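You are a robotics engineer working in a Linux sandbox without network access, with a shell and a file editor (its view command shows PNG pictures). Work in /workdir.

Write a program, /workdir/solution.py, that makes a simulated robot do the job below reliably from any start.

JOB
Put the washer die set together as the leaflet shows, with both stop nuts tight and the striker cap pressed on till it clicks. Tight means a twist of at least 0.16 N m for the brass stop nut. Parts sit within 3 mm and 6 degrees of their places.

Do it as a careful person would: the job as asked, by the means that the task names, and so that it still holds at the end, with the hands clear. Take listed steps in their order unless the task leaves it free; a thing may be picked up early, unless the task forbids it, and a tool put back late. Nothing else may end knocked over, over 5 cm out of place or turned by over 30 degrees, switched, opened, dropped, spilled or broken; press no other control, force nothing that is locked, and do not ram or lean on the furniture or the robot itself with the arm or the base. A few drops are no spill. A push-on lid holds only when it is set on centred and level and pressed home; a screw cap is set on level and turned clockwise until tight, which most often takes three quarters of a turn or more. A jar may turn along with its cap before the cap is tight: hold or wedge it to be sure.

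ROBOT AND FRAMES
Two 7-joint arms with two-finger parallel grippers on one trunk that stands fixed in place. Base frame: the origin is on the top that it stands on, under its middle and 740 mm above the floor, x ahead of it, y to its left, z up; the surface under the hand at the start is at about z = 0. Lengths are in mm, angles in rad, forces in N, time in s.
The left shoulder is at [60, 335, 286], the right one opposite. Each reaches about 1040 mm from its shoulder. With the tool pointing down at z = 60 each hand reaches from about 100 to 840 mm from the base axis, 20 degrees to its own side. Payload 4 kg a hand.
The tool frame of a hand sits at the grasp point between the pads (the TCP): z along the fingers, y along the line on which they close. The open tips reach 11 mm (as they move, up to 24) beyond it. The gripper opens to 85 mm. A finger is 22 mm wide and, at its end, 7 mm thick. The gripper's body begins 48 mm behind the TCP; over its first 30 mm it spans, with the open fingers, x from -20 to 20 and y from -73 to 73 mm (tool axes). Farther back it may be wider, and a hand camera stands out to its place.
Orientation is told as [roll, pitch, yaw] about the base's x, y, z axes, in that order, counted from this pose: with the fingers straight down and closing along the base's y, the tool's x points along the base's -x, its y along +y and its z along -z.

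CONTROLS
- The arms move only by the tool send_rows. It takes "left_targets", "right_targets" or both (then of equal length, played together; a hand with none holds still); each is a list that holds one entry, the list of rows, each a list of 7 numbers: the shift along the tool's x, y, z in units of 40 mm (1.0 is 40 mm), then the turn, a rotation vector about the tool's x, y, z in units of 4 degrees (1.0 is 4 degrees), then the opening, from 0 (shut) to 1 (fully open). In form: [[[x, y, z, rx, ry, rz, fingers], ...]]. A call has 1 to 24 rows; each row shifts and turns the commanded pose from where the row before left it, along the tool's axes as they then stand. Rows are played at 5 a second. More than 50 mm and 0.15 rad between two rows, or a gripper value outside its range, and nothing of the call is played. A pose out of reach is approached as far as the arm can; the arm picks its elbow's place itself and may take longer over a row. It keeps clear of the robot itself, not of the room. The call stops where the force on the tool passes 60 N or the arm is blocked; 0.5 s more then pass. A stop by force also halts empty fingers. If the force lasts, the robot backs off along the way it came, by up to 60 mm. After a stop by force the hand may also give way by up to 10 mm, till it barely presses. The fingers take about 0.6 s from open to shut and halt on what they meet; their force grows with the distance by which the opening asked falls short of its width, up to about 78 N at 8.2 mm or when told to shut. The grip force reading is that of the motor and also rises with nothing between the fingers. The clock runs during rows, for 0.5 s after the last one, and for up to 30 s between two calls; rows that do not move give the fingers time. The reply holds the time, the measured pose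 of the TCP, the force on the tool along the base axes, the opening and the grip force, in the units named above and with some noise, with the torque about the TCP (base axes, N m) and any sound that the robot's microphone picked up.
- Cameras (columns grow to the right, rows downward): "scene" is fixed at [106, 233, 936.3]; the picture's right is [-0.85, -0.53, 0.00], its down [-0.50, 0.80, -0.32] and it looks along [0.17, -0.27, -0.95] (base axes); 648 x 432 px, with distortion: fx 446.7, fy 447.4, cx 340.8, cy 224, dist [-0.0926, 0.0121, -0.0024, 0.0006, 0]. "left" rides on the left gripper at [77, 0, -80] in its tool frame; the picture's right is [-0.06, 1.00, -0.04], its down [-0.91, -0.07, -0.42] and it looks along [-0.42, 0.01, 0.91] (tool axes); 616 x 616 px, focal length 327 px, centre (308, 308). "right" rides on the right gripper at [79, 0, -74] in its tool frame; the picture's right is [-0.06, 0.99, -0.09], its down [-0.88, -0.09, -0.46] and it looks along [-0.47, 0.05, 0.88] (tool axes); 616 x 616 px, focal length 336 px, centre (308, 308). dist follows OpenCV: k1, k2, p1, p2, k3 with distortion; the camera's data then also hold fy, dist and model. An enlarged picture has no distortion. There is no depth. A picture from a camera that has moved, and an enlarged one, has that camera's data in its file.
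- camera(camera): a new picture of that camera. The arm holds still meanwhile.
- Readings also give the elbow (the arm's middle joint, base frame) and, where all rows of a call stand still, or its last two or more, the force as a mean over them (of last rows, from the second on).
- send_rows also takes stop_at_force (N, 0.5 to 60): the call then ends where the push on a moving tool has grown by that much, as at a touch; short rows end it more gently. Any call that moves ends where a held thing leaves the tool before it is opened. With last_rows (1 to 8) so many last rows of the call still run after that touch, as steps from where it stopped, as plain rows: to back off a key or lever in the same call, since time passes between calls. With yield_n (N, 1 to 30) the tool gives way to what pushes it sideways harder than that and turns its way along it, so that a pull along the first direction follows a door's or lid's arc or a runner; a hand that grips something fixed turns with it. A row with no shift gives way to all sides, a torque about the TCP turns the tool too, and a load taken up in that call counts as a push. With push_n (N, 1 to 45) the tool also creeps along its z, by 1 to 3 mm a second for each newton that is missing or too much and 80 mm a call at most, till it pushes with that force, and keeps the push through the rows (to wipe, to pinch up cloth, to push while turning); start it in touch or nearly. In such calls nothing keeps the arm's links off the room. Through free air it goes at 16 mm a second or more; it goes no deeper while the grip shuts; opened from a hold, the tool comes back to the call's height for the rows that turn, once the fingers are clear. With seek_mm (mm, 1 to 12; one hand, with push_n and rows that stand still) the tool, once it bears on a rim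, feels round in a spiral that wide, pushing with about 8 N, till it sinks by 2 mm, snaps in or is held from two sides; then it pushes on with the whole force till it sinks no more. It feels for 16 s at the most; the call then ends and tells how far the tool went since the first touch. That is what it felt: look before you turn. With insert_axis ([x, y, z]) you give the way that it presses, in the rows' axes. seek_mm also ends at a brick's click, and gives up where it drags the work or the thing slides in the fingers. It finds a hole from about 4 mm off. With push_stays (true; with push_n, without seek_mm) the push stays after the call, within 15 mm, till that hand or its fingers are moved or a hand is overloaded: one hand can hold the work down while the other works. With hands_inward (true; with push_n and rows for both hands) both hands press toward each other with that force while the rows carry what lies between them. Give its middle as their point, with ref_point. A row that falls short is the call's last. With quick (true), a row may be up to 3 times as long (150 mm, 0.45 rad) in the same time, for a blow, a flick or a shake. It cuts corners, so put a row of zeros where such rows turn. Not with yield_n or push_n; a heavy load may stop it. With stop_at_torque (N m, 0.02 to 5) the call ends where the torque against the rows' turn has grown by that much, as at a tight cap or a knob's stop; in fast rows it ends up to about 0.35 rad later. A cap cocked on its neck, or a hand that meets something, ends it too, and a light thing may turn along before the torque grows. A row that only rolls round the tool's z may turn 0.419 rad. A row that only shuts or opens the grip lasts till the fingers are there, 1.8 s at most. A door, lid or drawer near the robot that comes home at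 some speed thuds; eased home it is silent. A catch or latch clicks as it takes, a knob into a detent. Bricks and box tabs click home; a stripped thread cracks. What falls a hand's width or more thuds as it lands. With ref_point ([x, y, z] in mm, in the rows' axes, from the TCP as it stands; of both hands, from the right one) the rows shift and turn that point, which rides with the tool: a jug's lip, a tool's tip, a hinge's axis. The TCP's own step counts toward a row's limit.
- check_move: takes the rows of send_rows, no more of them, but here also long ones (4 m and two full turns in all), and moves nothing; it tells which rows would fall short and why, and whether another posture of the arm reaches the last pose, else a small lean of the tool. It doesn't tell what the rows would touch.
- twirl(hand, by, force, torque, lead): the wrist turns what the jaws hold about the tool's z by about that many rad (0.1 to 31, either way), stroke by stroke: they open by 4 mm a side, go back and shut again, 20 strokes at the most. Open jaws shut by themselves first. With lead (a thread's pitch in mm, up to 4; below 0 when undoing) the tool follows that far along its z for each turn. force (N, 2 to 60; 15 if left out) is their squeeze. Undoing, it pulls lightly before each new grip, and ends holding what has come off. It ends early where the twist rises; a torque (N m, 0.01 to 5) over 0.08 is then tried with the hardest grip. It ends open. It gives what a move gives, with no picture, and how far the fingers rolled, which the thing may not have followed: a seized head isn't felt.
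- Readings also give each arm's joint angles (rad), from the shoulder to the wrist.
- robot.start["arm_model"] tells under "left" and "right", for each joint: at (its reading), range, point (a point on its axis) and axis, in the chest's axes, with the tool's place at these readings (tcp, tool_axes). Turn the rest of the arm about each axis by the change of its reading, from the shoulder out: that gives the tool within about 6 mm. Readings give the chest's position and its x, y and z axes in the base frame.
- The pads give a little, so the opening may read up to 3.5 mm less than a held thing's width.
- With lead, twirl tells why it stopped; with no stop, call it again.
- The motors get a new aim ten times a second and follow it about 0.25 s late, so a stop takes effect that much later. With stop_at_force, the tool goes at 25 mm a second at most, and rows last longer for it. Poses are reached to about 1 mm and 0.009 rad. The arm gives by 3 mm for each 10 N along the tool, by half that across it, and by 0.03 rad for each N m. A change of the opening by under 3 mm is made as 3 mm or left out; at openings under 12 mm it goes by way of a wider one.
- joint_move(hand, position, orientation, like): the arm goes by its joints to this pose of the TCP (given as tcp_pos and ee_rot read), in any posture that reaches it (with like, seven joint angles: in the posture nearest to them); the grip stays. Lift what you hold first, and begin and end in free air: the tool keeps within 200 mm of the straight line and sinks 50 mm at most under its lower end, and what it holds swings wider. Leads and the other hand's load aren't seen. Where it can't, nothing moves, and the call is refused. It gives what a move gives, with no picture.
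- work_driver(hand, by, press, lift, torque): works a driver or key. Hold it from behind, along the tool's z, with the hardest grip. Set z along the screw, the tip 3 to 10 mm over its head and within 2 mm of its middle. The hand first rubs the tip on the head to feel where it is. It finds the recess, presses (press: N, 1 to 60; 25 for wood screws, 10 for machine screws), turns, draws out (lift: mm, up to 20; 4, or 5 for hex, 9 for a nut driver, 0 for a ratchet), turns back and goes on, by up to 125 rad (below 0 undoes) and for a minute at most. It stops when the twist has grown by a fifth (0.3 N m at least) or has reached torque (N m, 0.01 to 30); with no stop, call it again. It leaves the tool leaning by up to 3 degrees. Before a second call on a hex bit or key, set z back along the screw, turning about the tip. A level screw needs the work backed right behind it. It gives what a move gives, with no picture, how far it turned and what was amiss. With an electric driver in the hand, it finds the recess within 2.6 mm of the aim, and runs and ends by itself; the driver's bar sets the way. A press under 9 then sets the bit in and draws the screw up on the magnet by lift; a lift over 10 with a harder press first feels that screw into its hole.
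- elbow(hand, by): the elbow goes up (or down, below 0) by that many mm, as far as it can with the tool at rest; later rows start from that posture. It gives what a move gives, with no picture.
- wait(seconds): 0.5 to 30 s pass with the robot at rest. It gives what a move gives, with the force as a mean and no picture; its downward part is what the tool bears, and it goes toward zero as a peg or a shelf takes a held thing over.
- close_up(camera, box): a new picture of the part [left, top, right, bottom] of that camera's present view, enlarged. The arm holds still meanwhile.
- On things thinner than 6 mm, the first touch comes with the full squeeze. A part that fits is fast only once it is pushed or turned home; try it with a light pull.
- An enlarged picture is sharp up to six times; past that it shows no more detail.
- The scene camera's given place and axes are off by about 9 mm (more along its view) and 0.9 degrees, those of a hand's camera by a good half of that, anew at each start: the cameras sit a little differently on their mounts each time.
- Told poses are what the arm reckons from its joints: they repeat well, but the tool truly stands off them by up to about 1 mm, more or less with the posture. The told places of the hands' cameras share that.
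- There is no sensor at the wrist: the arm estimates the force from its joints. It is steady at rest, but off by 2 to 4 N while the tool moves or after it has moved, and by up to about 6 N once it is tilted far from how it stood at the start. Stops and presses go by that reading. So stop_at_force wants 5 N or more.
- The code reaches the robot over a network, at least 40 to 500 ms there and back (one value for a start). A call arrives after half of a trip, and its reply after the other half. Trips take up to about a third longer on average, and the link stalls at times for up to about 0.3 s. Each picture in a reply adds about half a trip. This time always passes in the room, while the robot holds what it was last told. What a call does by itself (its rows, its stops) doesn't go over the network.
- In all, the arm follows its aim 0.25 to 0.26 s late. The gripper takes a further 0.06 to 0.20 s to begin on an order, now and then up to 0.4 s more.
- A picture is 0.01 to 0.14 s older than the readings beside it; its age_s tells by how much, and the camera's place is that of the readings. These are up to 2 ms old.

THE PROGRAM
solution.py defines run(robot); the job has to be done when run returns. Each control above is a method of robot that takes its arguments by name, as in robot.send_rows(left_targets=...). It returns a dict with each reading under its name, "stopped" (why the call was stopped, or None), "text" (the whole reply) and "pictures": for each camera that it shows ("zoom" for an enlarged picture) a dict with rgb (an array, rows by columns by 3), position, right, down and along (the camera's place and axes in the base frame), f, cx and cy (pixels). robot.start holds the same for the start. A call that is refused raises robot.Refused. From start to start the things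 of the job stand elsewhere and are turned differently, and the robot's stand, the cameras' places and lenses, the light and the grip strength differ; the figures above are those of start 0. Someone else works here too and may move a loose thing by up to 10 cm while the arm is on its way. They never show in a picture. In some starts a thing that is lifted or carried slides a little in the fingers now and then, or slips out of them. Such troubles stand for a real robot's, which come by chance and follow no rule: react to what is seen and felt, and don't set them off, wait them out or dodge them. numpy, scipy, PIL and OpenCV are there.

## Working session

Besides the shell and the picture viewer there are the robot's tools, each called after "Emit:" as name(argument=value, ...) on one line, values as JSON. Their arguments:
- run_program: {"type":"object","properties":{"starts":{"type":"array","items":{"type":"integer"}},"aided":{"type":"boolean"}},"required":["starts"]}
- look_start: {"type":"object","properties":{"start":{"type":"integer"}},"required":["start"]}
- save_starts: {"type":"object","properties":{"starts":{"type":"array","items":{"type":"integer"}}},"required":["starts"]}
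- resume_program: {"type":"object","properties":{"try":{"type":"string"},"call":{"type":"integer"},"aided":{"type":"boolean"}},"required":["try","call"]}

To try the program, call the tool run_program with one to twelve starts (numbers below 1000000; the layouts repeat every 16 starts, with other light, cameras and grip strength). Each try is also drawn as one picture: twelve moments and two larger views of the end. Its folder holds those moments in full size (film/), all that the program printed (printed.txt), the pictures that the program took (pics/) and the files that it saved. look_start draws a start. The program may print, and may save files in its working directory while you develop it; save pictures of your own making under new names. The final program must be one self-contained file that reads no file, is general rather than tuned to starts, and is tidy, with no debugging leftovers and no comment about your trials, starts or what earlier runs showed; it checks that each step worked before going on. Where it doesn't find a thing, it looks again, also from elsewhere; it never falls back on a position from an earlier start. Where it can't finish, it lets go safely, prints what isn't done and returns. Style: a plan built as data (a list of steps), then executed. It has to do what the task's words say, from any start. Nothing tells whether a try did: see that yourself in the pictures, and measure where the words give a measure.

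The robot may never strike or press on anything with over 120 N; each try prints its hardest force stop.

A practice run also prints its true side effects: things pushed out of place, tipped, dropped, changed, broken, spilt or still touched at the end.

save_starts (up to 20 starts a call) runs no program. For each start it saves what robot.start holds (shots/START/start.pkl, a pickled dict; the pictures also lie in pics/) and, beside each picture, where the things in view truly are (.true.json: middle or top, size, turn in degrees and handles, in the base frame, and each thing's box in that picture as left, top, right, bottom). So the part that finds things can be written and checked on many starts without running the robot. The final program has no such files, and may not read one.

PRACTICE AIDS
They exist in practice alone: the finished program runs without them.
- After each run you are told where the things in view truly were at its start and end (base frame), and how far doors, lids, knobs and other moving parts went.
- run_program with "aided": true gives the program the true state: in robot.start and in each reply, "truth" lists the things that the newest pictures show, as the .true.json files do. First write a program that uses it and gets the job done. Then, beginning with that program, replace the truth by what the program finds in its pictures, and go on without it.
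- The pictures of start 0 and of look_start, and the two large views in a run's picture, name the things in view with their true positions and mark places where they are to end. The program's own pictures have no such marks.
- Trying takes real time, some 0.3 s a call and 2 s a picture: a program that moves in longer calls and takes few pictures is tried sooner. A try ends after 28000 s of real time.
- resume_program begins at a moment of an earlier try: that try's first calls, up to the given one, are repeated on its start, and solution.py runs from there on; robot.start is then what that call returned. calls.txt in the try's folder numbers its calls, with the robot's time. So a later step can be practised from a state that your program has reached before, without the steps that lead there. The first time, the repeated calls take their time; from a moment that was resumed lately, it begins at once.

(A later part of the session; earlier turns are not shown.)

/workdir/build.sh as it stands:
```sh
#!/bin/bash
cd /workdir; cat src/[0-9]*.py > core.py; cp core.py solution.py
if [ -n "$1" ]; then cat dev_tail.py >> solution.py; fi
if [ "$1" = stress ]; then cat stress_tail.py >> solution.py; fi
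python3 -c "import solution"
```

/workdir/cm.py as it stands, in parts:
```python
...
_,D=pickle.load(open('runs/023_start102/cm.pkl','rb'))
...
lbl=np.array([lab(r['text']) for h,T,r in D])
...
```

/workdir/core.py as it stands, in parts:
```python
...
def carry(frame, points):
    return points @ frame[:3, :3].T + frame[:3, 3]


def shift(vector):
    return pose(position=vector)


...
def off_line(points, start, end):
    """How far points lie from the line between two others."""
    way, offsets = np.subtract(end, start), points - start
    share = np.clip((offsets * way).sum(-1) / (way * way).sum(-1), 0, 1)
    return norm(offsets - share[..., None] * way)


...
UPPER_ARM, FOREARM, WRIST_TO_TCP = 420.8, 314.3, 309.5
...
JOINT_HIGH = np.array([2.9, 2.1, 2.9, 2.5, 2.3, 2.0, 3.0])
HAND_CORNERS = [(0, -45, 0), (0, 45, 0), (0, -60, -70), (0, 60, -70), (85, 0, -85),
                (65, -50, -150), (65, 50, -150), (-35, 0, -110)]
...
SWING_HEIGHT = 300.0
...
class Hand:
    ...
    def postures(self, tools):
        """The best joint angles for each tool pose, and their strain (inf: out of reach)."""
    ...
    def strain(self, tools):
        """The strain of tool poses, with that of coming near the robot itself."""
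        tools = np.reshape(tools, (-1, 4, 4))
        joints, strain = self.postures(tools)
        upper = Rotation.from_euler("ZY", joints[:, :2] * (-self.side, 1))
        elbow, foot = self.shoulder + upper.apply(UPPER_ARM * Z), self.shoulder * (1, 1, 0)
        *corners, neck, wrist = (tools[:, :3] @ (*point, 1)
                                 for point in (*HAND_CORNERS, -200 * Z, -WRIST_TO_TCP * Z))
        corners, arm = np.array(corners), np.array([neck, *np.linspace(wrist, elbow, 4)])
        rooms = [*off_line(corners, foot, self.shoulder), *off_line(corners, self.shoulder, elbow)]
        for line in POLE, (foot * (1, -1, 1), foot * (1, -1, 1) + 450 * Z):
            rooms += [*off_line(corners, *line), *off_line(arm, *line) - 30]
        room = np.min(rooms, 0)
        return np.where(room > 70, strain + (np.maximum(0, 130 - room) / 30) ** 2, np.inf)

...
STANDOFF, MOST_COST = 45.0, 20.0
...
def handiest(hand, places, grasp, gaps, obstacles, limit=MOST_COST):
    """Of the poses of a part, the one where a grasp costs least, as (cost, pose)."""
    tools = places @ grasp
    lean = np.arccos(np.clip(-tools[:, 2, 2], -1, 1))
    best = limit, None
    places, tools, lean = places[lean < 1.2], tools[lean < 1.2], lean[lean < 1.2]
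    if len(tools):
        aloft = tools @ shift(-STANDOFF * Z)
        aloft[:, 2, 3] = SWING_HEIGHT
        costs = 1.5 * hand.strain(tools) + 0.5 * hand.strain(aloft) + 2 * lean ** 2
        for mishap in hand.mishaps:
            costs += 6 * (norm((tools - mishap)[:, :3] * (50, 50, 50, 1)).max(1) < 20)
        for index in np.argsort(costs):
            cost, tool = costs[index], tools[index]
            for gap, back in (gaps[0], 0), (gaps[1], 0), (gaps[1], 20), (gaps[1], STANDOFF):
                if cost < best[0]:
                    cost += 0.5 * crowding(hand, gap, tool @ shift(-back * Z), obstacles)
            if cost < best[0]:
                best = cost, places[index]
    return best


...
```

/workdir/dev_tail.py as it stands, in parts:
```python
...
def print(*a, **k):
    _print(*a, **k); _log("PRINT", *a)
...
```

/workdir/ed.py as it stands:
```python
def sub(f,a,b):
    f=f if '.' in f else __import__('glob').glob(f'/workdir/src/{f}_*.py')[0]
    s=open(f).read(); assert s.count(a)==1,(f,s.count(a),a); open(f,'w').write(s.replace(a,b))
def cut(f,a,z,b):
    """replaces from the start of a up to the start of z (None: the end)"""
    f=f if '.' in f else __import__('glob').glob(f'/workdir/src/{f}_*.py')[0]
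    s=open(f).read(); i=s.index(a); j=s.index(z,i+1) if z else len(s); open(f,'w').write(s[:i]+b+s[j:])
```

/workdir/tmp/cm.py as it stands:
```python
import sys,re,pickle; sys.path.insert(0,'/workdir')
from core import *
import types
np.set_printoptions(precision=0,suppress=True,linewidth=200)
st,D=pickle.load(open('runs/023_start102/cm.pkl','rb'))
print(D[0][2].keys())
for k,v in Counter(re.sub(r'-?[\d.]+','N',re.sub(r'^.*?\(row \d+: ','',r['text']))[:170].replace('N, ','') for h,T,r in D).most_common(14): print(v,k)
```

```bash
cd /workdir && cat > tmp/x.py <<'E'
from cm import *
import core
def terms(h,T):
    (j,),s=h.postures(T)
    upper = Rotation.from_euler("ZY", j[:2] * (-h.side, 1))
    elbow, foot = h.shoulder + upper.apply(UPPER_ARM * Z), h.shoulder * (1, 1, 0)
    C=carry(T,np.array(HAND_CORNERS+[(0,0,0),(0,25,0),(0,-25,0)],float))
    return off_line(C,foot,h.shoulder),off_line(C,h.shoulder,elbow)
R=[terms(H[n],T) for n,T,r in D]
base=np.array([r[0] for r in R]); up=np.array([r[1] for r in R])
print('ok min base',base[lbl==0].min(0)); print('ok min up',up[lbl==0].min(0))
o=np.argsort(base.min(1))[:45]
for k in o: print(lbl[k],base[k],'up',up[k].min().round(),'z',D[k][1][2,3].round())
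S=np.array([H[n].strain(T)[0] for n,T,r in D]); print(np.bincount(lbl),np.bincount(lbl[np.isinf(S)]))
E
python3 - < tmp/x.py; grep -n "ROBOT_BODY" -A8 src/1_geometry.py | head -30; grep -n "def off_line" -A8 src/1_geometry.py
```

```text
ok min base [ 62.  77. 101. 105.  83. 112. 111. 137.  53.  63.  54.]
ok min up [ 46.  77.  55. 105.  67. 103.  98. 105.  52.  63.  47.]
2 [ 13.  72.  45. 114. 109. 148. 175.  99.  35.  56.  17.] up 83.0 z 150.0
2 [ 15.  96.  57. 122. 129. 155. 184. 108.  52.  76.  31.] up 20.0 z 300.0
2 [ 39.  55.  91. 102. 133. 178. 182. 117.  16.  36.  21.] up 13.0 z 300.0
2 [ 31.  67.  94. 116. 139. 183. 194. 128.  27.  48.  19.] up 7.0 z 300.0
2 [ 95.  21. 139.  89. 135. 201. 176. 144.  52.  31.  76.] up 20.0 z 300.0
2 [ 48.  50. 110. 109. 134. 189. 189. 137.  22.  33.  33.] up 13.0 z 300.0
2 [ 35.  67.  91. 112. 115. 168. 178. 132.  28.  48.  23.] up 12.0 z 300.0
2 [ 61.  42. 116. 104. 145. 198. 192. 133.  28.  28.  44.] up 11.0 z 300.0
2 [ 30. 106.  88. 146. 131. 170. 201. 149.  63.  86.  42.] up 24.0 z 300.0
2 [113.  35. 161.  61. 135. 198. 115. 140.  74.  52.  95.] up 78.0 z 150.0
2 [123.  36. 161.  86. 150. 217. 177. 152.  79.  55. 104.] up 20.0 z 300.0
2 [ 82.  40. 135. 107. 158. 214. 200. 145.  46.  36.  64.] up 33.0 z 300.0
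2 [ 95.  36. 141.  99. 162. 217. 196. 140.  56.  40.  77.] up 10.0 z 300.0
2 [ 53.  62.  92.  99.  95. 155. 158. 127.  36.  47.  41.] up 25.0 z 300.0
2 [ 99.  37. 142.  94. 163. 217. 194. 136.  60.  43.  81.] up 18.0 z 300.0
2 [ 65.  51. 117. 106. 156. 203. 198. 129.  37.  39.  50.] up 37.0 z 300.0
2 [ 51.  77. 121. 139. 155. 207. 216. 160.  49.  63.  45.] up 31.0 z 300.0
2 [105.  46. 141.  51. 144. 201. 126. 118.  73.  57.  90.] up 159.0 z 40.0
2 [ 79.  52. 110.  88.  88. 159. 147. 132.  51.  47.  64.] up 46.0 z 300.0
2 [ 48. 101. 109. 150. 134. 184. 207. 164.  65.  84.  51.] up 39.0 z 300.0
2 [ 49. 113. 105. 158. 136. 181. 210. 167.  74.  95.  57.] up 37.0 z 300.0
2 [ 49. 108.  82. 166. 140. 142. 213. 161.  77.  94.  61.] up 93.0 z 150.0
2 [ 51. 100. 119. 156. 150. 200. 220. 171.  66.  84.  54.] up 48.0 z 300.0
0 [ 62.  77. 117. 128. 171. 211. 217. 137.  53.  63.  54.] up 46.0 z 300.0
2 [ 58. 119.  53. 130. 149. 155. 189.  91.  84. 103.  68.] up 53.0 z 300.0
2 [133.  53. 168.  91. 135. 210. 166. 163.  91.  69. 114.] up 53.0 z 300.0
2 [ 55.  87. 110. 153. 125. 154. 207. 173.  64.  76.  56.] up 117.0 z 150.0
2 [ 79. 123.  55. 119. 147. 147. 176.  68.  95. 109.  85.] up 26.0 z 300.0
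2 [ 72.  72. 117. 116. 103. 172. 171. 153.  56.  61.  62.] up 43.0 z 300.0
2 [ 57. 134.  97. 162.  79. 130. 157. 167.  93. 116.  72.] up 157.0 z 40.0
2 [150.  60. 169.  68. 162. 218. 166. 113. 105.  80. 130.] up 187.0 z 40.0
2 [118.  61. 168. 121. 108. 190. 160. 182.  83.  68. 102.] up 169.0 z 40.0
2 [ 71.  96.  80. 110.  64. 122. 140. 126.  71.  83.  67.] up 14.0 z 300.0
1 [ 66. 154.  98. 188. 160. 180. 232. 172. 109. 134.  85.] up 66.0 z 300.0
2 [ 68. 100. 132. 158. 147. 204. 219. 182.  74.  87.  67.] up 62.0 z 300.0
0 [ 67. 148. 101. 183. 147. 174. 223. 175. 106. 129.  83.] up 51.0 z 300.0
2 [ 68. 147. 120. 192. 173. 204. 246. 188. 105. 128.  84.] up 66.0 z 300.0
2 [ 77. 146.  70. 159. 103. 120. 177. 144. 107. 128.  89.] up 13.0 z 300.0
2 [ 71. 159.  75. 188. 172. 151. 222. 135. 115. 139.  90.] up 97.0 z 150.0
2 [ 74. 154.  74. 172. 173. 172. 223. 132. 112. 135.  90.] up 20.0 z 300.0
2 [159.  74. 180.  77. 139. 209. 148. 156. 116.  92. 140.] up 17.0 z 300.0
1 [ 75. 140. 137. 193. 200. 233. 264. 191. 103. 123.  86.] up 69.0 z 300.0
1 [ 76.  99. 124. 164. 199. 227. 250. 157.  81.  90.  77.] up 131.0 z 150.0
2 [119.  77. 145.  99.  90. 172. 142. 158.  90.  80. 105.] up 76.0 z 300.0
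0 [ 81. 101. 150. 165. 195. 243. 251. 182.  80.  90.  77.] up 68.0 z 300.0
[456  28  97  14   5] [74 20 95 14  5]
280:ROBOT_BODY = Shape(
281-    [Round((20, 0), (20, 900)), Box((-60, 70), (-50, 50), (0, 110)),
282-     *(Round((50, 0), (50, 340), x=60, y=side * 330) for side in SIDES),
283-     *(Box((5, 115), (side * 275, side * 385), (-20, 2)) for side in SIDES)], step=10)
284-
285-
286-def tip_reach(gap):
287-    """How far the finger tips stand beyond the TCP at an opening."""
288-    return np.sqrt(57 ** 2 - (gap / 2 - 6.2) ** 2) - 32.8
72:def off_line(points, start, end):
73-    """How far points lie from the line between two others."""
74-    way, offsets = np.subtract(end, start), points - start
75-    share = np.clip((offsets * way).sum(-1) / (way * way).sum(-1), 0, 1)
76-    return norm(offsets - share[..., None] * way)
77-
78-
79-def spread(low, high, step):
80-    """The middles of equal pieces, none longer than step, between low and high."""
```

```bash
cd /workdir && cat > tmp/x.py <<'E'
from ed import *
sub('4','''(0, -45, 0), (0, 45, 0), (0, -60''','''(0, -35, 0), (0, 35, 0), (0, -60''')
sub('4','''room > 70, strain + (np.maximum(0, 130 - room) / 30) ** 2''','''room > 60, strain + (np.maximum(0, 130 - room) / 30) ** 2''')
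sub('5','''        aloft = tools @ shift(-STANDOFF * Z)
        aloft[:, 2, 3] = SWING_HEIGHT
        costs = 1.5 * hand.strain(tools) + 0.5 * hand.strain(aloft) + 2 * lean ** 2
''','''        costs, aloft = hand.strain(tools) + 2 * lean ** 2, tools @ shift(-STANDOFF * Z)
        for height in 0.6 * SWING_HEIGHT, SWING_HEIGHT:
            aloft[:, 2, 3] = height
            costs += 0.5 * hand.strain(aloft)
''')
E
python3 - < tmp/x.py && ./build.sh && python3 p102.py v 2>&1 | tail -50; cat p42.py
```

```text
018_start38 axis [-1.  -0.2] left c4.8 o18 w29 p45 [177.2 219.9  20.7] t135 y-170.9 -> [367.1  13.3  92. ] t135 y60.1 0.9s
      20 [ -8.  55. -28. 126.   5.  45. 147.] [0.1]
      52 [-10.  50. -30. 121.   4.  55. 148.] [0.]
      120 [-14.  41. -36. 121.   1.  65. 147.] [0.]
      180 [-19.  34. -42. 118.  -2.  75. 146.] [0.]
      240 [-25.  28. -50. 114.  -5.  85. 145.] [0.]
      300 [-39.  30. -72. 108.  -3.  95. 132.] [0.1]
018_start38 axis [ 0.2 -1. ] left c5.2 o18 w29 p45 [150.9 183.8  20.7] t135 y99.0 -> [367.1  13.3  92. ] t135 y60.1 1.2s
      20 [ 43.  60. -40. 119.  36.  68. 148.] [0.1]
      52 [ 44.  57. -43. 113.  32.  75. 151.] [0.1]
      120 [ 40.  49. -48. 112.  26.  83. 153.] [0.1]
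      180 [ 37.  42. -54. 110.  22.  91. 155.] [0.2]
      240 [ 33.  37. -60. 106.  18. 100. 157.] [0.4]
      300 [ 29.  33. -65. 101.  15. 109. 158.] [0.9]
014_start29 axis [-1.   0.2] left c6.3 o18 w29 p45 [134.  236.3  20.7] t135 y170.1 -> [341.6 -81.2  98.8] t135 y-171.1 1.4s
      20 [  4.  55. -28. 131.  12.  43. 147.] [0.3]
      52 [  1.  50. -31. 126.  10.  54. 149.] [0.1]
      120 [ -3.  40. -37. 125.   5.  64. 150.] [0.1]
      180 [ -9.  32. -44. 122.   2.  75. 150.] [0.1]
      240 [-24.  33. -68. 118.   3.  86. 138.] [0.1]
      300 [-31.  29. -77. 112.  -1.  97. 137.] [0.2]
014_start29 axis [-0.2 -1. ] right c5.9 o18 w29 p75 [ 91.5 217.7  25. ] t165 y-100.0 -> [215.8  86.4  36.5] t165 y-0.0 7.8s
      25 [ 60.  53. -45. 102.  69.  39. 116.] [0.1]
      68 [ 66.  43. -34. 103.  50.  33. 129.] [0.]
      120 [ 64.  38. -37. 101.  42.  39. 137.] [0.]
      180 [ 62.  33. -41.  96.  35.  47. 143.] [0.]
      240 [ 60.  29. -44.  90.  30.  56. 148.] [0.]
      300 [ 51.  32. -62.  83.  37.  70. 144.] [0.1]
014_start29 axis [-0.8 -0.6] right c6.9 o18 w29 p90 [-11.  225.7  25. ] t165 y-146.0 -> [211.2 176.4  37. ] t180 y-45.0 8.4s
      25 [ 67.  54. -44.  97.  52.  34.  78.] [0.1]
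      68 [ 72.  45. -33.  98.  30.  31.  96.] [0.1]
      120 [ 70.  40. -36.  96.  25.  38. 100.] [0.]
      180 [ 68.  35. -39.  92.  21.  47. 103.] [0.]
      240 [ 67.  32. -41.  86.  17.  56. 105.] [0.]
      300 [ 67.  29. -42.  79.  15.  65. 106.] [0.]
014_start29 axis [ 0.6 -0.8] left c6.3 o18 w29 p45 [ 25.6 209.   20.7] t135 y124.0 -> [341.6 -81.2  98.8] t135 y-171.1 1.2s
      20 [ 53.  55. -28. 131.  10.  42. 147.] [0.3]
      52 [ 50.  50. -31. 126.   8.  52. 149.] [0.1]
      120 [ 46.  40. -37. 126.   3.  63. 149.] [0.1]
      180 [ 40.  32. -45. 123.  -0.  74. 148.] [0.1]
      240 [ 32.  26. -54. 119.  -3.  85. 147.] [0.1]
      300 [ 17.  29. -78. 113.  -3.  95. 135.] [0.1]
import sys,types,re,time; sys.path.insert(0,'/workdir')
from dev import *
import core
np.set_printoptions(precision=1,suppress=True)
def nums(s): return np.array(re.findall(r'-?\d+\.?\d*',s),float)
def P(l):
    m=re.search(r'q\S+ (\[.*?\]) t(\S+) y(\S+)',l); return pose(spin(np.radians(float(m[3]))*Z)@spin(np.radians(float(m[2]))*X),nums(m[1]))
def setup(d):
    st,L=pickle.load(open(f'runs/{d}/rec.pkl','rb')); L=[x for x in L if not isinstance(x[2],str)]; log=open(f'runs/{d}/log.txt').read().split('\n')
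    B=Bench(types.SimpleNamespace(start=st)); H={h.name:h for h in B.hands}
    for l in log:
        m=re.search(r'calibrate_hand (\w+) corr (\[.*?\]) (\[.*?\])',l)
        if m: H[m[1]].lens.correction=nudge(np.r_[nums(m[2]),np.radians(nums(m[3]))])
        if 'find_fixtures BOARD' in l: B.board=P(l)
        if 'find_fixtures LEAFLET' in l: B.leaflet=P(l)
        if 'GROUP' in l: B.shoe=P(l)
    def V(i,scr=()):
        n,k,r=L[i]; p,=r['pictures'].values(); return View(dict(p,rgb=cv2.imdecode(p['rgb'],1)),H[k['camera']].lens,85,scr)
    return B,L,V,log
f=lambda T:'%s t%.0f y%.1f'%(T[:3,3],np.degrees(tilt_of(T)),np.degrees(np.arctan2(T[1,0],T[0,0])))
if __name__=='__main__':
  for d,ns in ('020_start42',(656,570)),('020_start50',(754,914)):
    B,L,V,log=setup(d); B.fitted={s.seat:s.seat.pose() for s in PLAN[:9]}; old=B.leaflet
    ends=sorted({int(l[1:].split()[0]) for l in log if 'ranked GROUP' in l})
    for e in ends[-8:-3]:
        views=[V(i) for i in range(e) if L[i][0]=='camera' and i>e-16][-4:]
        B.leaflet=refind(LEAFLET,old,views,320,24); print(d,e,f(old),'->',f(B.leaflet),end=' ')
        c=Chart(views,(300,-300),(660,200),2,[(BOARD,B.board),(LEAFLET,B.leaflet)])
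        for t in (LEAFLET,B.leaflet),*B.things(): c.occupy(*t)
        print(['%.2f %s'%(m,p[:3,3].astype(int)) for m,p in sightings(BLANKING_PUNCH,1,c,views,B.floors(),B.obstacles())[:2]],flush=True)
    for n in ns:
        l=[l for l in log if l.startswith('[%d '%n) and 'inspect' in l][0]; g=shift(nums(l.split('from')[1])[:3])
        views=[V(i,B.things()) for i in (n-3,n-1)]
        m,T=locate(BLANKING_PUNCH,g,65,views,B.floors(),B.obstacles()); print('   locate',n,'%.2f'%m,f(T),flush=True)
```

```bash
cd /workdir && cat runs/021_start109/printed.txt | cut -c1-420; echo; cat runs/021_start102/printed.txt | cut -c1-300; cat dev_tail.py; cat smoke.py; cat forresume.sh; sed -n 1,20p src/1_geometry.py
```

```text
slip the second spring on its post: the die spring is not where it was
slip the second spring on its post: no die spring was found
slip the second spring on its post: the left hand fell short
slip the second spring on its post: the left hand was stopped: stopped in row 5 (left hand): the held thing left the tool; the commanded pose is now the measured one
slip the second spring on its post: the left hand fell short
slip the second spring on its post: the left hand fell short
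slip the second spring on its post: row 1 steps farther than a row can; nothing moved
slip the second spring on its post: row 1 steps farther than a row can; nothing moved
Not done: slip the second spring on its post; slide the punch plate on the posts; set the first stop nut on its stud; screw the first stop nut tight; set the second stop nut on its stud; screw the second stop nut tight; put the punch through the plate; set the striker cap on the punch; press the striker cap home

slip the second spring on its post: row 1 steps farther than a row can; nothing moved
slip the second spring on its post: row 1 steps farther than a row can; nothing moved
slip the second spring on its post: row 1 steps farther than a row can; nothing moved
slip the second spring on its post: row 1 steps farther than a row can; nothing moved
slip the second spring on its post: row 1 steps farther than a row can; nothing moved
slip the second spring on its post: row 1 steps farther than a row can; nothing moved
slip the second spring on its post: row 1 steps farther than a row can; nothing moved
slip the second spring on its post: row 1 steps farther than a row can; nothing moved
Not done: slip the second spring on its post; slide the punch plate on the posts; set the first stop nut on its stud; screw the first stop nut tight; set the second stop nut on its stud; screw the second stop nut tight; put the punch through the plate; set the striker cap on the punch; press the str


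# ================================================================ development hooks
import sys as _sys, time as _time, pickle as _pickle, traceback as _tb
np.set_printoptions(precision=1, suppress=True, linewidth=200)
_print = print
_S = dict(n=0, t=0.0, pic=0, log=[], truth={}, o=0)
def _log(*a):
    with open("log.txt", "a") as f: _print("[%d %.0fs]" % (_S["n"], _S["t"]), *a, file=f)
def _p(T): return "%s t%.1f y%.1f" % (T[:3, 3], np.degrees(tilt_of(T)), np.degrees(np.arctan2(T[1, 0], T[0, 0])))
def _overlay(v, items):
    im = np.uint8(np.clip(v.image, 0, 255))[:, :, ::-1].copy()
    for sh, T in items:
        l, p, n = v.trace(T, *edges_in(v, sh, T))
        for q in p: cv2.circle(im, tuple(np.int32(q * 16)), 24, (0, 255, 0), -1, cv2.LINE_AA, 4)
    return im
class _Rec:
    def __init__(s, r): s.r, s.start, s.Refused = r, r.start, r.Refused
    def __getattr__(s, name):
        def call(**k):
            try: rep = getattr(s.r, name)(**k)
            except s.r.Refused as e:
                _log("REFUSED", name, e); _S["log"].append((name, k, str(e))); raise
            _S["n"] += 1; _S["t"] = rep.get("time_s", _S["t"])
            keep = dict(rep); keep["pictures"] = {c: dict(p, rgb=cv2.imencode(".png", p["rgb"])[1]) for c, p in (rep.get("pictures") or {}).items()}
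            _S["log"].append((name, k, keep))
            opts = {a: b for a, b in k.items() if "targets" not in a}
            h = k.get("hand") or ("left" if "left_targets" in k else "right")
            extra = [l for l in rep["text"].split("\n") if l and not l.startswith(("left_", "right_", "time_s", "chest")) and "joints allow" not in l and not l.startswith("stopped")]
            if name in ("twirl", "wait") or name == "send_rows" and (opts or rep["stopped"] or extra) or name == "joint_move" and rep["stopped"]:
                _log("  ", name, h, opts, "pos", np.array(rep[h + "_tcp_pos"]), "F", rep[h + "_ft_force"], "gap", rep[h + "_finger_gap"], "|", rep["stopped"], "|", " / ".join(extra))
            if name == "check_move" and "short" in rep["text"]: _log("   check_move", rep["text"][:200])
            return rep
        return call
_fit = fit
def fit(shape, guess, views, *a, **k):
    T, q = _fit(shape, guess, views, *a, **k)
    f = _sys._getframe(1); names = []
    while f and len(names) < 5: names.append(f.f_code.co_name); f = f.f_back
    if "appraise" not in names and len(k.get("reaches", "1234")) != 3:
        who = [n for n in names if n not in ("measure", "<genexpr>", "best_of", "<listcomp>")][0]
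        nm = next((n for n, v in globals().items() if v is shape), "GROUP"); _S["o"] += 1
        _log("  fit#%d" % _S["o"], who, nm, "q%.2f" % q, _p(T), "moved", (T - guess)[:3, 3])
        cv2.imwrite("o%03d_%s_%s.jpg" % (_S["o"], who, nm), np.hstack([cv2.resize(_overlay(v, [(shape, T)]), (616, 616)) for v in views[:2]]))
    return T, q
def _wrap(owner, name, say):
    old = getattr(owner, name) if owner else globals()[name]
    def new(*a, **k):
        t = _time.process_time()
        try: r = old(*a, **k)
        except Setback as e: _log("SETBACK in", name, e); raise
        _log(name, say(r, *a), "cpu %.1f" % (_time.process_time() - t)); return r
    setattr(owner, name, new) if owner else globals().__setitem__(name, new)
_wrap(None, "plan_move", lambda m, hs, kind, *a: kind.name + (" none" if m is None else " %s cost %.1f open %.0f grasp z%.1f pitch %.0f; tool %s -> %s" % (m.hand.name, m.cost, m.opening, m.grasp[2, 3], 180 - np.degrees(tilt_of(m.grasp)), _p(m.source @ m.grasp), _p(m.target @ m.grasp))))
_wrap(Bench, "inspect", lambda r, b, part, *a: "%s merit %.2f %s from %s" % (part.kind.name, r[0], None if r[1] is None else _p(r[1]), part.placed[:3, 3]))
_wrap(Bench, "calibrate_hand", lambda r, b, h, *a: "%s corr %s %s shoe %s" % (h.name, h.lens.correction[:3, 3], np.degrees(spin_of(h.lens.correction[:3, :3])), _p(r[1])))
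_wrap(Load, "lower", lambda r, l, *a: "%s short %.1f drift %s" % (l.kind.name, r, _p(inverse(l.grasp @ inverse(l.move.grasp)))))
_wrap(None, "drag_clear", lambda r, b, p: _p(p.placed))
_wrap(Bench, "survey", lambda r, b, *a: " ".join("%s%s" % (p.kind.name.split()[-1], p.placed[:3, 3].astype(int)) for p in b.loose))
_sightings = sightings
def sightings(kind, *a):
    r = _sightings(kind, *a)
    _log("  sightings", kind.name, ["%.2f %s" % (m, p[:2, 3].astype(int)) for m, p in r[:5]])
    return r
_locate = locate
def locate(kind, e, span, views, *a):
    m, T = _locate(kind, e, span, views, *a); _S["o"] += 1
    cv2.imwrite("o%03d_n%d_%s_%.2f.jpg" % (_S["o"], _S["n"], kind.name.split()[-1], m), np.hstack([cv2.resize(_overlay(v, [(kind.shape, T)]), (616, 616)) for v in views[:2]]))
    return m, T
def print(*a, **k):
    _print(*a, **k); _log("PRINT", *a)
_run = run
def run(robot):
    try: _run(_Rec(robot))
    except Exception: _log(_tb.format_exc()); print("CRASH", _tb.format_exc()[-300:])
    finally:
        _log("end; cpu %.0f" % _time.process_time())
        _pickle.dump((robot.start, _S["log"]), open("rec.pkl", "wb"))
"""plays solution.py against a recorded run, to catch plain errors before a real run"""
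import sys,os,pickle,cv2,shutil
sys.path.insert(0,'/workdir'); import solution
st,L=pickle.load(open(f'/workdir/runs/{(sys.argv+["014_start19"])[1]}/rec.pkl','rb')); S=dict(i=0)
shutil.rmtree('/workdir/tmp/smoke',ignore_errors=True); os.makedirs('/workdir/tmp/smoke'); os.chdir('/workdir/tmp/smoke')
class End(BaseException): pass
class R:
    start=st
    class Refused(Exception): pass
    def __getattr__(s,name):
        def call(**k):
            if S['i']>=len(L) or L[S['i']][0]!=name: raise End
            r=L[S['i']][2]; S['i']+=1
            if isinstance(r,str): raise R.Refused(r)
            return dict(r,pictures={c:dict(p,rgb=cv2.imdecode(p['rgb'],1)) for c,p in r['pictures'].items()})
        return call
try: solution.run(R())
except End: pass
print('replayed',S['i'],'of',len(L))
sed -i 's/self.lens = Lens(robot.start\["pictures"\]\[name\], self.tool)/self.lens = Lens(robot.camera(camera=name)["pictures"][name], self.tool)/' /workdir/solution.py
"""Puts the washer die set together.

Every part has a solid model. Parts are found by matching the edges of these models in the hand
cameras' pictures, and are measured again before a grasp, in the fingers and in their seats.
Lengths are in mm, angles in rad; a pose is a 4 x 4 matrix.
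"""
import itertools
from collections import Counter, namedtuple
from collections.abc import Callable
from dataclasses import dataclass

import cv2
import numpy as np
from scipy.spatial import ConvexHull
from scipy.spatial.distance import cdist
from scipy.spatial.transform import Rotation

# ---------------------------------------------------------------- poses

X, Y, Z = np.eye(3)
```

```bash
cd /workdir && cat src/3_search.py
```

```text
# ---------------------------------------------------------------- searching in pictures

BEARINGS = 8
TINTS = ("blue", "red", "yellow", "dark", "steel", "mirror")
HUES_AND_SHADE = np.array([[1, 0, 0.1], [-1, -1, 0.1], [0, 1, 0.1]])    # from the logarithms of rgb
LIKELY, SURE = 0.28, 0.42                                               # merits of a fit
SLIDING = (5, 5, 0.01, 1e-4, 1e-4, 0.05)                                # slack on a level floor
ROUGHLY = {"reaches": (2.5, 1.5, 0.8), "slack": (4, 0.2)}
FINELY = {"reaches": (1.2, 0.7, 0.4, 0.25)}


def ramp(values, low, high):
    return np.clip((values - low) / (high - low), 0, 1)


def ranked(results):
    """(score, pose) results, best first."""
    return sorted(results, key=lambda result: -result[0])


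def best_of(results):
    return ranked(results)[0]


def tints(colours):
    """How well colours suit each of TINTS, from 0 to 1."""
    red, green, blue = np.moveaxis(colours + 8, -1, 0)
    most, least = colours.max(-1) + 8, colours.min(-1) + 8
    glare = ramp(np.minimum(red, green), 235, 255)
    bluish = ramp(blue / red, 1.15, 1.45) * ramp(blue / green, 1.0, 1.15)
    reddish = ramp(red / green, 1.3, 1.6) * ramp(blue / green, 0.6, 0.8)
    yellowish = ramp(green / blue, 1.25, 1.6) * ramp(red / green, 0.85, 0.97)
    dark = ramp(most, 170, 115) * ramp(green / red, 1.35, 1.15)
    steel = ramp(least / most, 0.5, 0.8)
    mirror = ramp(least / most, 0.3, 0.6) * ramp(blue / red, 1.8, 1.45) * (1 - reddish)
    return np.stack([bluish, reddish, np.maximum(yellowish, 0.8 * glare), dark, steel, mirror], -1)


def covered(image, pixels, margin):
    """Tells which of an image's pixels lie within a margin of the hull of the given ones."""
    mask = np.zeros(image.shape[:2], np.uint8)
    cv2.fillConvexPoly(mask, cv2.convexHull(np.int32(np.round(pixels))), 1)
    return cv2.dilate(mask, np.ones((2 * margin + 1,) * 2, np.uint8)) > 0


class Chart:
    """Edges and tints of several views, laid over each other on a ground plan at any height.

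    The edges of the known (shape, pose) things are left out.
    """

    def __init__(self, views, low, high, pitch, known=()):
        self.low, self.pitch = np.array(low, float), pitch
        self.size = np.ceil((np.array(high) - low) / pitch).astype(int)
        self.layers = [self.flatten(view, known) for view in views]
        self.levels = {}
        self.vacant = np.ones(self.size[::-1], np.uint8)

    def occupy(self, shape, placed):
        """Leaves a thing, what it hides and the ground that it stands on out of later searches."""
        points = carry(placed, shape.points)
        self.vacant[covered(self.vacant, (points[:, :2] - self.low) / self.pitch, 0)] = 0
        for layer, corner, eye in self.layers:
            cast = eye[:2] + (points[:, :2] - eye[:2]) * eye[2] / (eye[2] - points[:, 2:])
            layer[covered(layer, (cast - corner) * 2 / self.pitch, 2)] = 0
        self.levels = {}

    def flatten(self, view, known):
        """A view's edge strengths by bearing, tints and coverage, cast on the plane z = 0."""
        pitch, corner = self.pitch / 2, self.low - 40
        columns, rows = 2 * self.size + int(80 / pitch)
        x, y = np.float32(corner[:, None, None] + pitch * np.mgrid[:rows, :columns][::-1])
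        pixels = np.float32(view.project(np.dstack([x, y, 0 * x])))
        shown = np.uint8(view.shows(pixels.reshape(-1, 2)).reshape(x.shape))
        shown = cv2.erode(shown, np.ones((5, 5), np.uint8))
        plan = cv2.GaussianBlur(view.colours(pixels), (0, 0), 0.6)
        by_x, by_y = (cv2.Scharr(plan, -1, *order, scale=1 / 32) for order in ((1, 0), (0, 1)))
        xx, xy, yy = (by_x * by_x).sum(-1), (by_x * by_y).sum(-1), (by_y * by_y).sum(-1)
        fresh = cv2.remap(view.unexplained(known), np.float32(pixels), None, cv2.INTER_NEAREST)
        channels = []
        for angle in np.arange(BEARINGS) * np.pi / BEARINGS:
            cos, sin = float(np.cos(angle)), float(np.sin(angle))
            across = xx * sin ** 2 - 2 * xy * cos * sin + yy * cos ** 2
            channels.append(fresh * across / (across + 5 * (xx + yy - across) + 60))
        channels += [*np.moveaxis(tints(plan), -1, 0), 1]
        layer = np.dstack([np.uint8(255 * channel * shown) for channel in channels])
        return layer, corner, view.frame[:3, 3]

    def level(self, height):
        """The views' mean edge strengths and tints at a height."""
        height = 2 * self.pitch * round(height / (2 * self.pitch))
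        if height not in self.levels:
            total = np.float32(0)
            for layer, corner, eye in self.layers:
                scale = eye[2] / max(eye[2] - height, 10)
                origin = (eye[:2] + (self.low - eye[:2]) * scale - corner) * 2 / self.pitch
                warp = np.c_[2 * scale * np.eye(2), origin]
                total = total + cv2.warpAffine(layer, warp, self.size,
                                               flags=cv2.INTER_LINEAR | cv2.WARP_INVERSE_MAP)
            mean = 255 * (total[..., :-1] + 8) / (total[..., -1:] + 40)
            self.levels[height] = np.moveaxis(mean, -1, 0).astype(np.uint8, order="C")
        return self.levels[height]

    def tally(self, points, channels):
        """For every cell, the mean of the channels at the points, taken from that cell."""
        columns, rows = self.size
        total = np.zeros((rows, columns), np.uint16)
        for point, channel in zip(points, channels):
            x, y = round(point[0] / self.pitch), round(point[1] / self.pitch)
            if abs(x) < columns and abs(y) < rows:
                source = self.level(point[2])[channel, max(y, 0):rows + y, max(x, 0):columns + x]
                total[max(-y, 0):rows - y, max(-x, 0):columns - x] += source
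        return total * np.float32(1 / (255 * max(len(points), 1)))

    def search(self, shape, stances, tint=None, count=1, spacing=0):
        """The best places for a shape, as (score, pose), best first.

        stances are poses over the origin: the rotations and heights to try. Each gives count
        places, at least spacing apart.
        """
        found = []
        for stance in stances:
            points, tangents = shape.edges(carry(inverse(stance), 600 * Z))
            points, tangents = carry(stance, points), tangents @ stance[:3, :3].T
            keep = np.flatnonzero((np.abs(tangents[:, 2]) < 0.9) & (points[:, 2] < 190))
            keep = keep[::len(keep) // 90 + 1]
            bearings = np.round(np.arctan2(tangents[keep, 1], tangents[keep, 0]) * BEARINGS / np.pi)
            score = self.tally(points[keep], bearings.astype(int) % BEARINGS) * self.vacant
            if tint:
                flesh = carry(stance, shape.flesh)
                score *= 0.3 + 0.7 * self.tally(flesh, [BEARINGS + TINTS.index(tint)] * len(flesh))
            for _ in range(count):
                _, best, _, cell = cv2.minMaxLoc(score)
                x, y = self.low + self.pitch * np.array(cell)
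                found.append((best, shift((x, y, 0)) @ stance))
                cv2.circle(score, cell, int(spacing / self.pitch), 0, -1)
        return ranked(found)


def level_stances(yaws, heights, rotation=np.eye(3)):
    return [pose(spin(np.radians(yaw) * Z) @ rotation, height * Z)
            for yaw in yaws for height in heights]


def refind(shape, placed, views, span, yaws):
    """The pose of a thing that may have slid on its floor within a span, and turned."""
    x, y, z = placed[:3, 3]
    chart = Chart(views, (x - span, y - span), (x + span, y + span), 2.5)
    found = chart.search(shape, level_stances(yaws, [z], placed[:3, :3]), count=3, spacing=15)
    guesses = [placed, *(guess for _, guess in found[:8])]
    return best_of(fit(shape, guess, views, (3, 2, 1), SLIDING)[::-1] for guess in guesses)[1]


def attitudes(kind, leaning):
    """Rotations in which a part usually lies, or those in which it may lean on something."""
    radius, slope = kind.shape.radius, np.degrees(12 / kind.shape.radius)
    if kind.round:
        rolls = range(11, 180, 22) if leaning else (0, 20, 45, 68, 88, 112, 135, 160, 180)
        tilts = [(roll, 0) for roll in rolls]
    elif leaning:
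        tilts = [(68, 0), (112, 0), (135, 0), (158, 0), (90, slope),
                 *itertools.product((-25, 0, 25, 155, 180, 205), np.arange(slope, 85, slope))]
    else:
        tilts = [(0, 0), (22, 0), (45, 0), (90, 0), (180, 0), (0, slope), (0, 2 * slope), (180, 90)]
    for roll, pitch in np.radians([tilt for tilt in tilts if tilt[0] <= 90 or not kind.reversible]):
        level = abs(np.sin(roll)) + pitch < 0.01
        lever = radius * (np.sin(roll) if kind.round else 0.3 + 0.9 * np.cos(pitch))
        for yaw in spread(0, np.pi if level else 2 * np.pi, 7 / max(lever, 1)):
            yield spin(yaw * Z) @ spin(pitch * Y) @ spin(roll * X)


def tint_share(kind, placed, views):
    shares = []
    for view in views:
        pixels = view.project(carry(placed, kind.shape.flesh))
        suits, = tints(view.colours(pixels[None]))
        shares.extend(suits[view.shows(pixels), TINTS.index(kind.tint)])
    return np.mean(shares) if shares else 0.0


def measure(kind, guess, views, **options):
    """Fits a part to the views. Gives its merit, from 0 to 1, and its pose."""
    placed, share = fit(kind.shape, guess, views, **options)
    return share * min(1, 0.3 + tint_share(kind, placed, views)), placed


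def distinctness(shape, placed, views):
    """The share of a thing's pixels whose colours are not also found just round it."""
    shares = []
    for view in views:
        within = view.project(carry(placed, shape.flesh))
        outline = view.project(carry(placed, shape.points))
        within, margin = within[view.shows(within)], 8 * view.focal / apart(view.frame, placed)
        if len(within):
            axes = np.linspace(outline.min(0) - margin, outline.max(0) + margin, 28).T
            grid = np.dstack(np.meshgrid(*axes)).reshape(-1, 2)
            sides = ConvexHull(outline).equations
            off = (grid @ sides[:, :2].T + sides[:, 2]).max(1) / margin
            around = grid[(off > 0.25) & (off < 1)]
            far = cdist(within, around) > 5.5 * margin
            within, around = (np.log(view.colours(pixels[None])[0] + 12) @ HUES_AND_SHADE
                              for pixels in (within, around))
            unlike = np.sort(cdist(within, around) + far, axis=1)
            shares.extend(ramp(unlike[:, np.sum(~far) // len(far) // 25], 0.04, 0.12))
    return np.mean(shares) if shares else 0.0


def coincide(shape, placed, other):
    """Tells whether two poses of a shape take each other's room."""
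    return apart(placed, other) < 15 or clearance(shape, placed, [(shape, other)], 0) < -2.1


def rests(shape, placed, obstacles, give):
    """Tells whether a thing lies on something, to within give, and takes no other thing's room."""
    supports = [thing for thing in obstacles if thing[0] is not LEAFLET_STAND]
    return (not any(coincide(shape, placed, there) if other is shape else apart(placed, there) < 9
                    for other, there in obstacles if other in PART_SHAPES)
            and clearance(shape, placed, obstacles, 0) > -give
            and clearance(shape, shift((1 - give) * Z) @ placed, supports, 1) < 1)


def appraise(kind, guess, views, obstacles, **options):
    """Like measure, for a loose part, which has to rest somewhere and stand out from the ground."""
    merit, placed = measure(kind, guess, views, **options)
    merit *= min(1, 0.2 + distinctness(kind.shape, placed, views))
    return merit * (1 if rests(kind.shape, placed, obstacles, 5) else 0.3), placed


def sift(kind, results):
    """The (merit, pose) results, best first, less those that overlap a better one."""
    kept = []
    for merit, placed in ranked(results):
        if not any(coincide(kind.shape, placed, other) for _, other in kept):
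            kept.append((merit, placed))
    return kept


def candidates(kind, chart, views, floors, obstacles, spacing, leaning):
    """Yields rough poses in which a part may rest among the obstacles, the likeliest first."""
    stances = [pose(rotation, (floor - kind.shape.lowest(pose(rotation))) * Z)
               for rotation in attitudes(kind, leaning) for floor in floors]
    found = ((score * (0.2 + distinctness(kind.shape, guess, views)), guess)
             for score, guess in chart.search(kind.shape, stances, kind.tint, 5, spacing)[:2500]
             if rests(kind.shape, guess, obstacles, 6)
             and (not leaning or balanced(kind.shape, guess, obstacles, 7)))
    for _, guess in ranked(itertools.islice(found, 300)):
        yield guess


def sightings(kind, count, chart, views, floors, obstacles):
    """The places where an overview seems to show count parts, as (merit, pose), best first."""
    found = []
    for leaning in False, True:
        tried = []
        for guess in candidates(kind, chart, views, floors, obstacles, 25, leaning):
            if sum(apart(guess, other) < 20 for other in tried) < 5:
                tried.append(guess)
                found.append(appraise(kind, guess, views, obstacles, **ROUGHLY))
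            if len(tried) == 36:
                break
        found = sift(kind, found)
        if sum(merit > LIKELY for merit, _ in found) >= count:
            break
    return found


def locate(kind, expected, span, views, floors, obstacles):
    """The best (merit, pose) of a part within span of where it is expected, from close views."""
    chart = Chart(views, expected[:2, 3] - span - 15, expected[:2, 3] + span + 15, 1.5)
    lying, leaning = (candidates(kind, chart, views, floors, obstacles, 5, leaning)
                      for leaning in (False, True))
    results = [appraise(kind, expected, views, obstacles)]
    for guesses, count in (lying, 20), (lying, 180), (leaning, 200):
        rough = ranked(appraise(kind, guess, views, obstacles, **ROUGHLY)
                       for guess in itertools.islice(guesses, count))
        results += [appraise(kind, kind.righted(placed), views, obstacles, **FINELY)
                    for _, placed in rough[:3]]
        if best_of(results)[0] > SURE:
            break
    merit, placed = best_of(results)
    air = clearance(kind.shape, placed, obstacles)
    return merit, shift((np.clip(air, -1, 1) - air) * Z) @ kind.righted(placed)
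```

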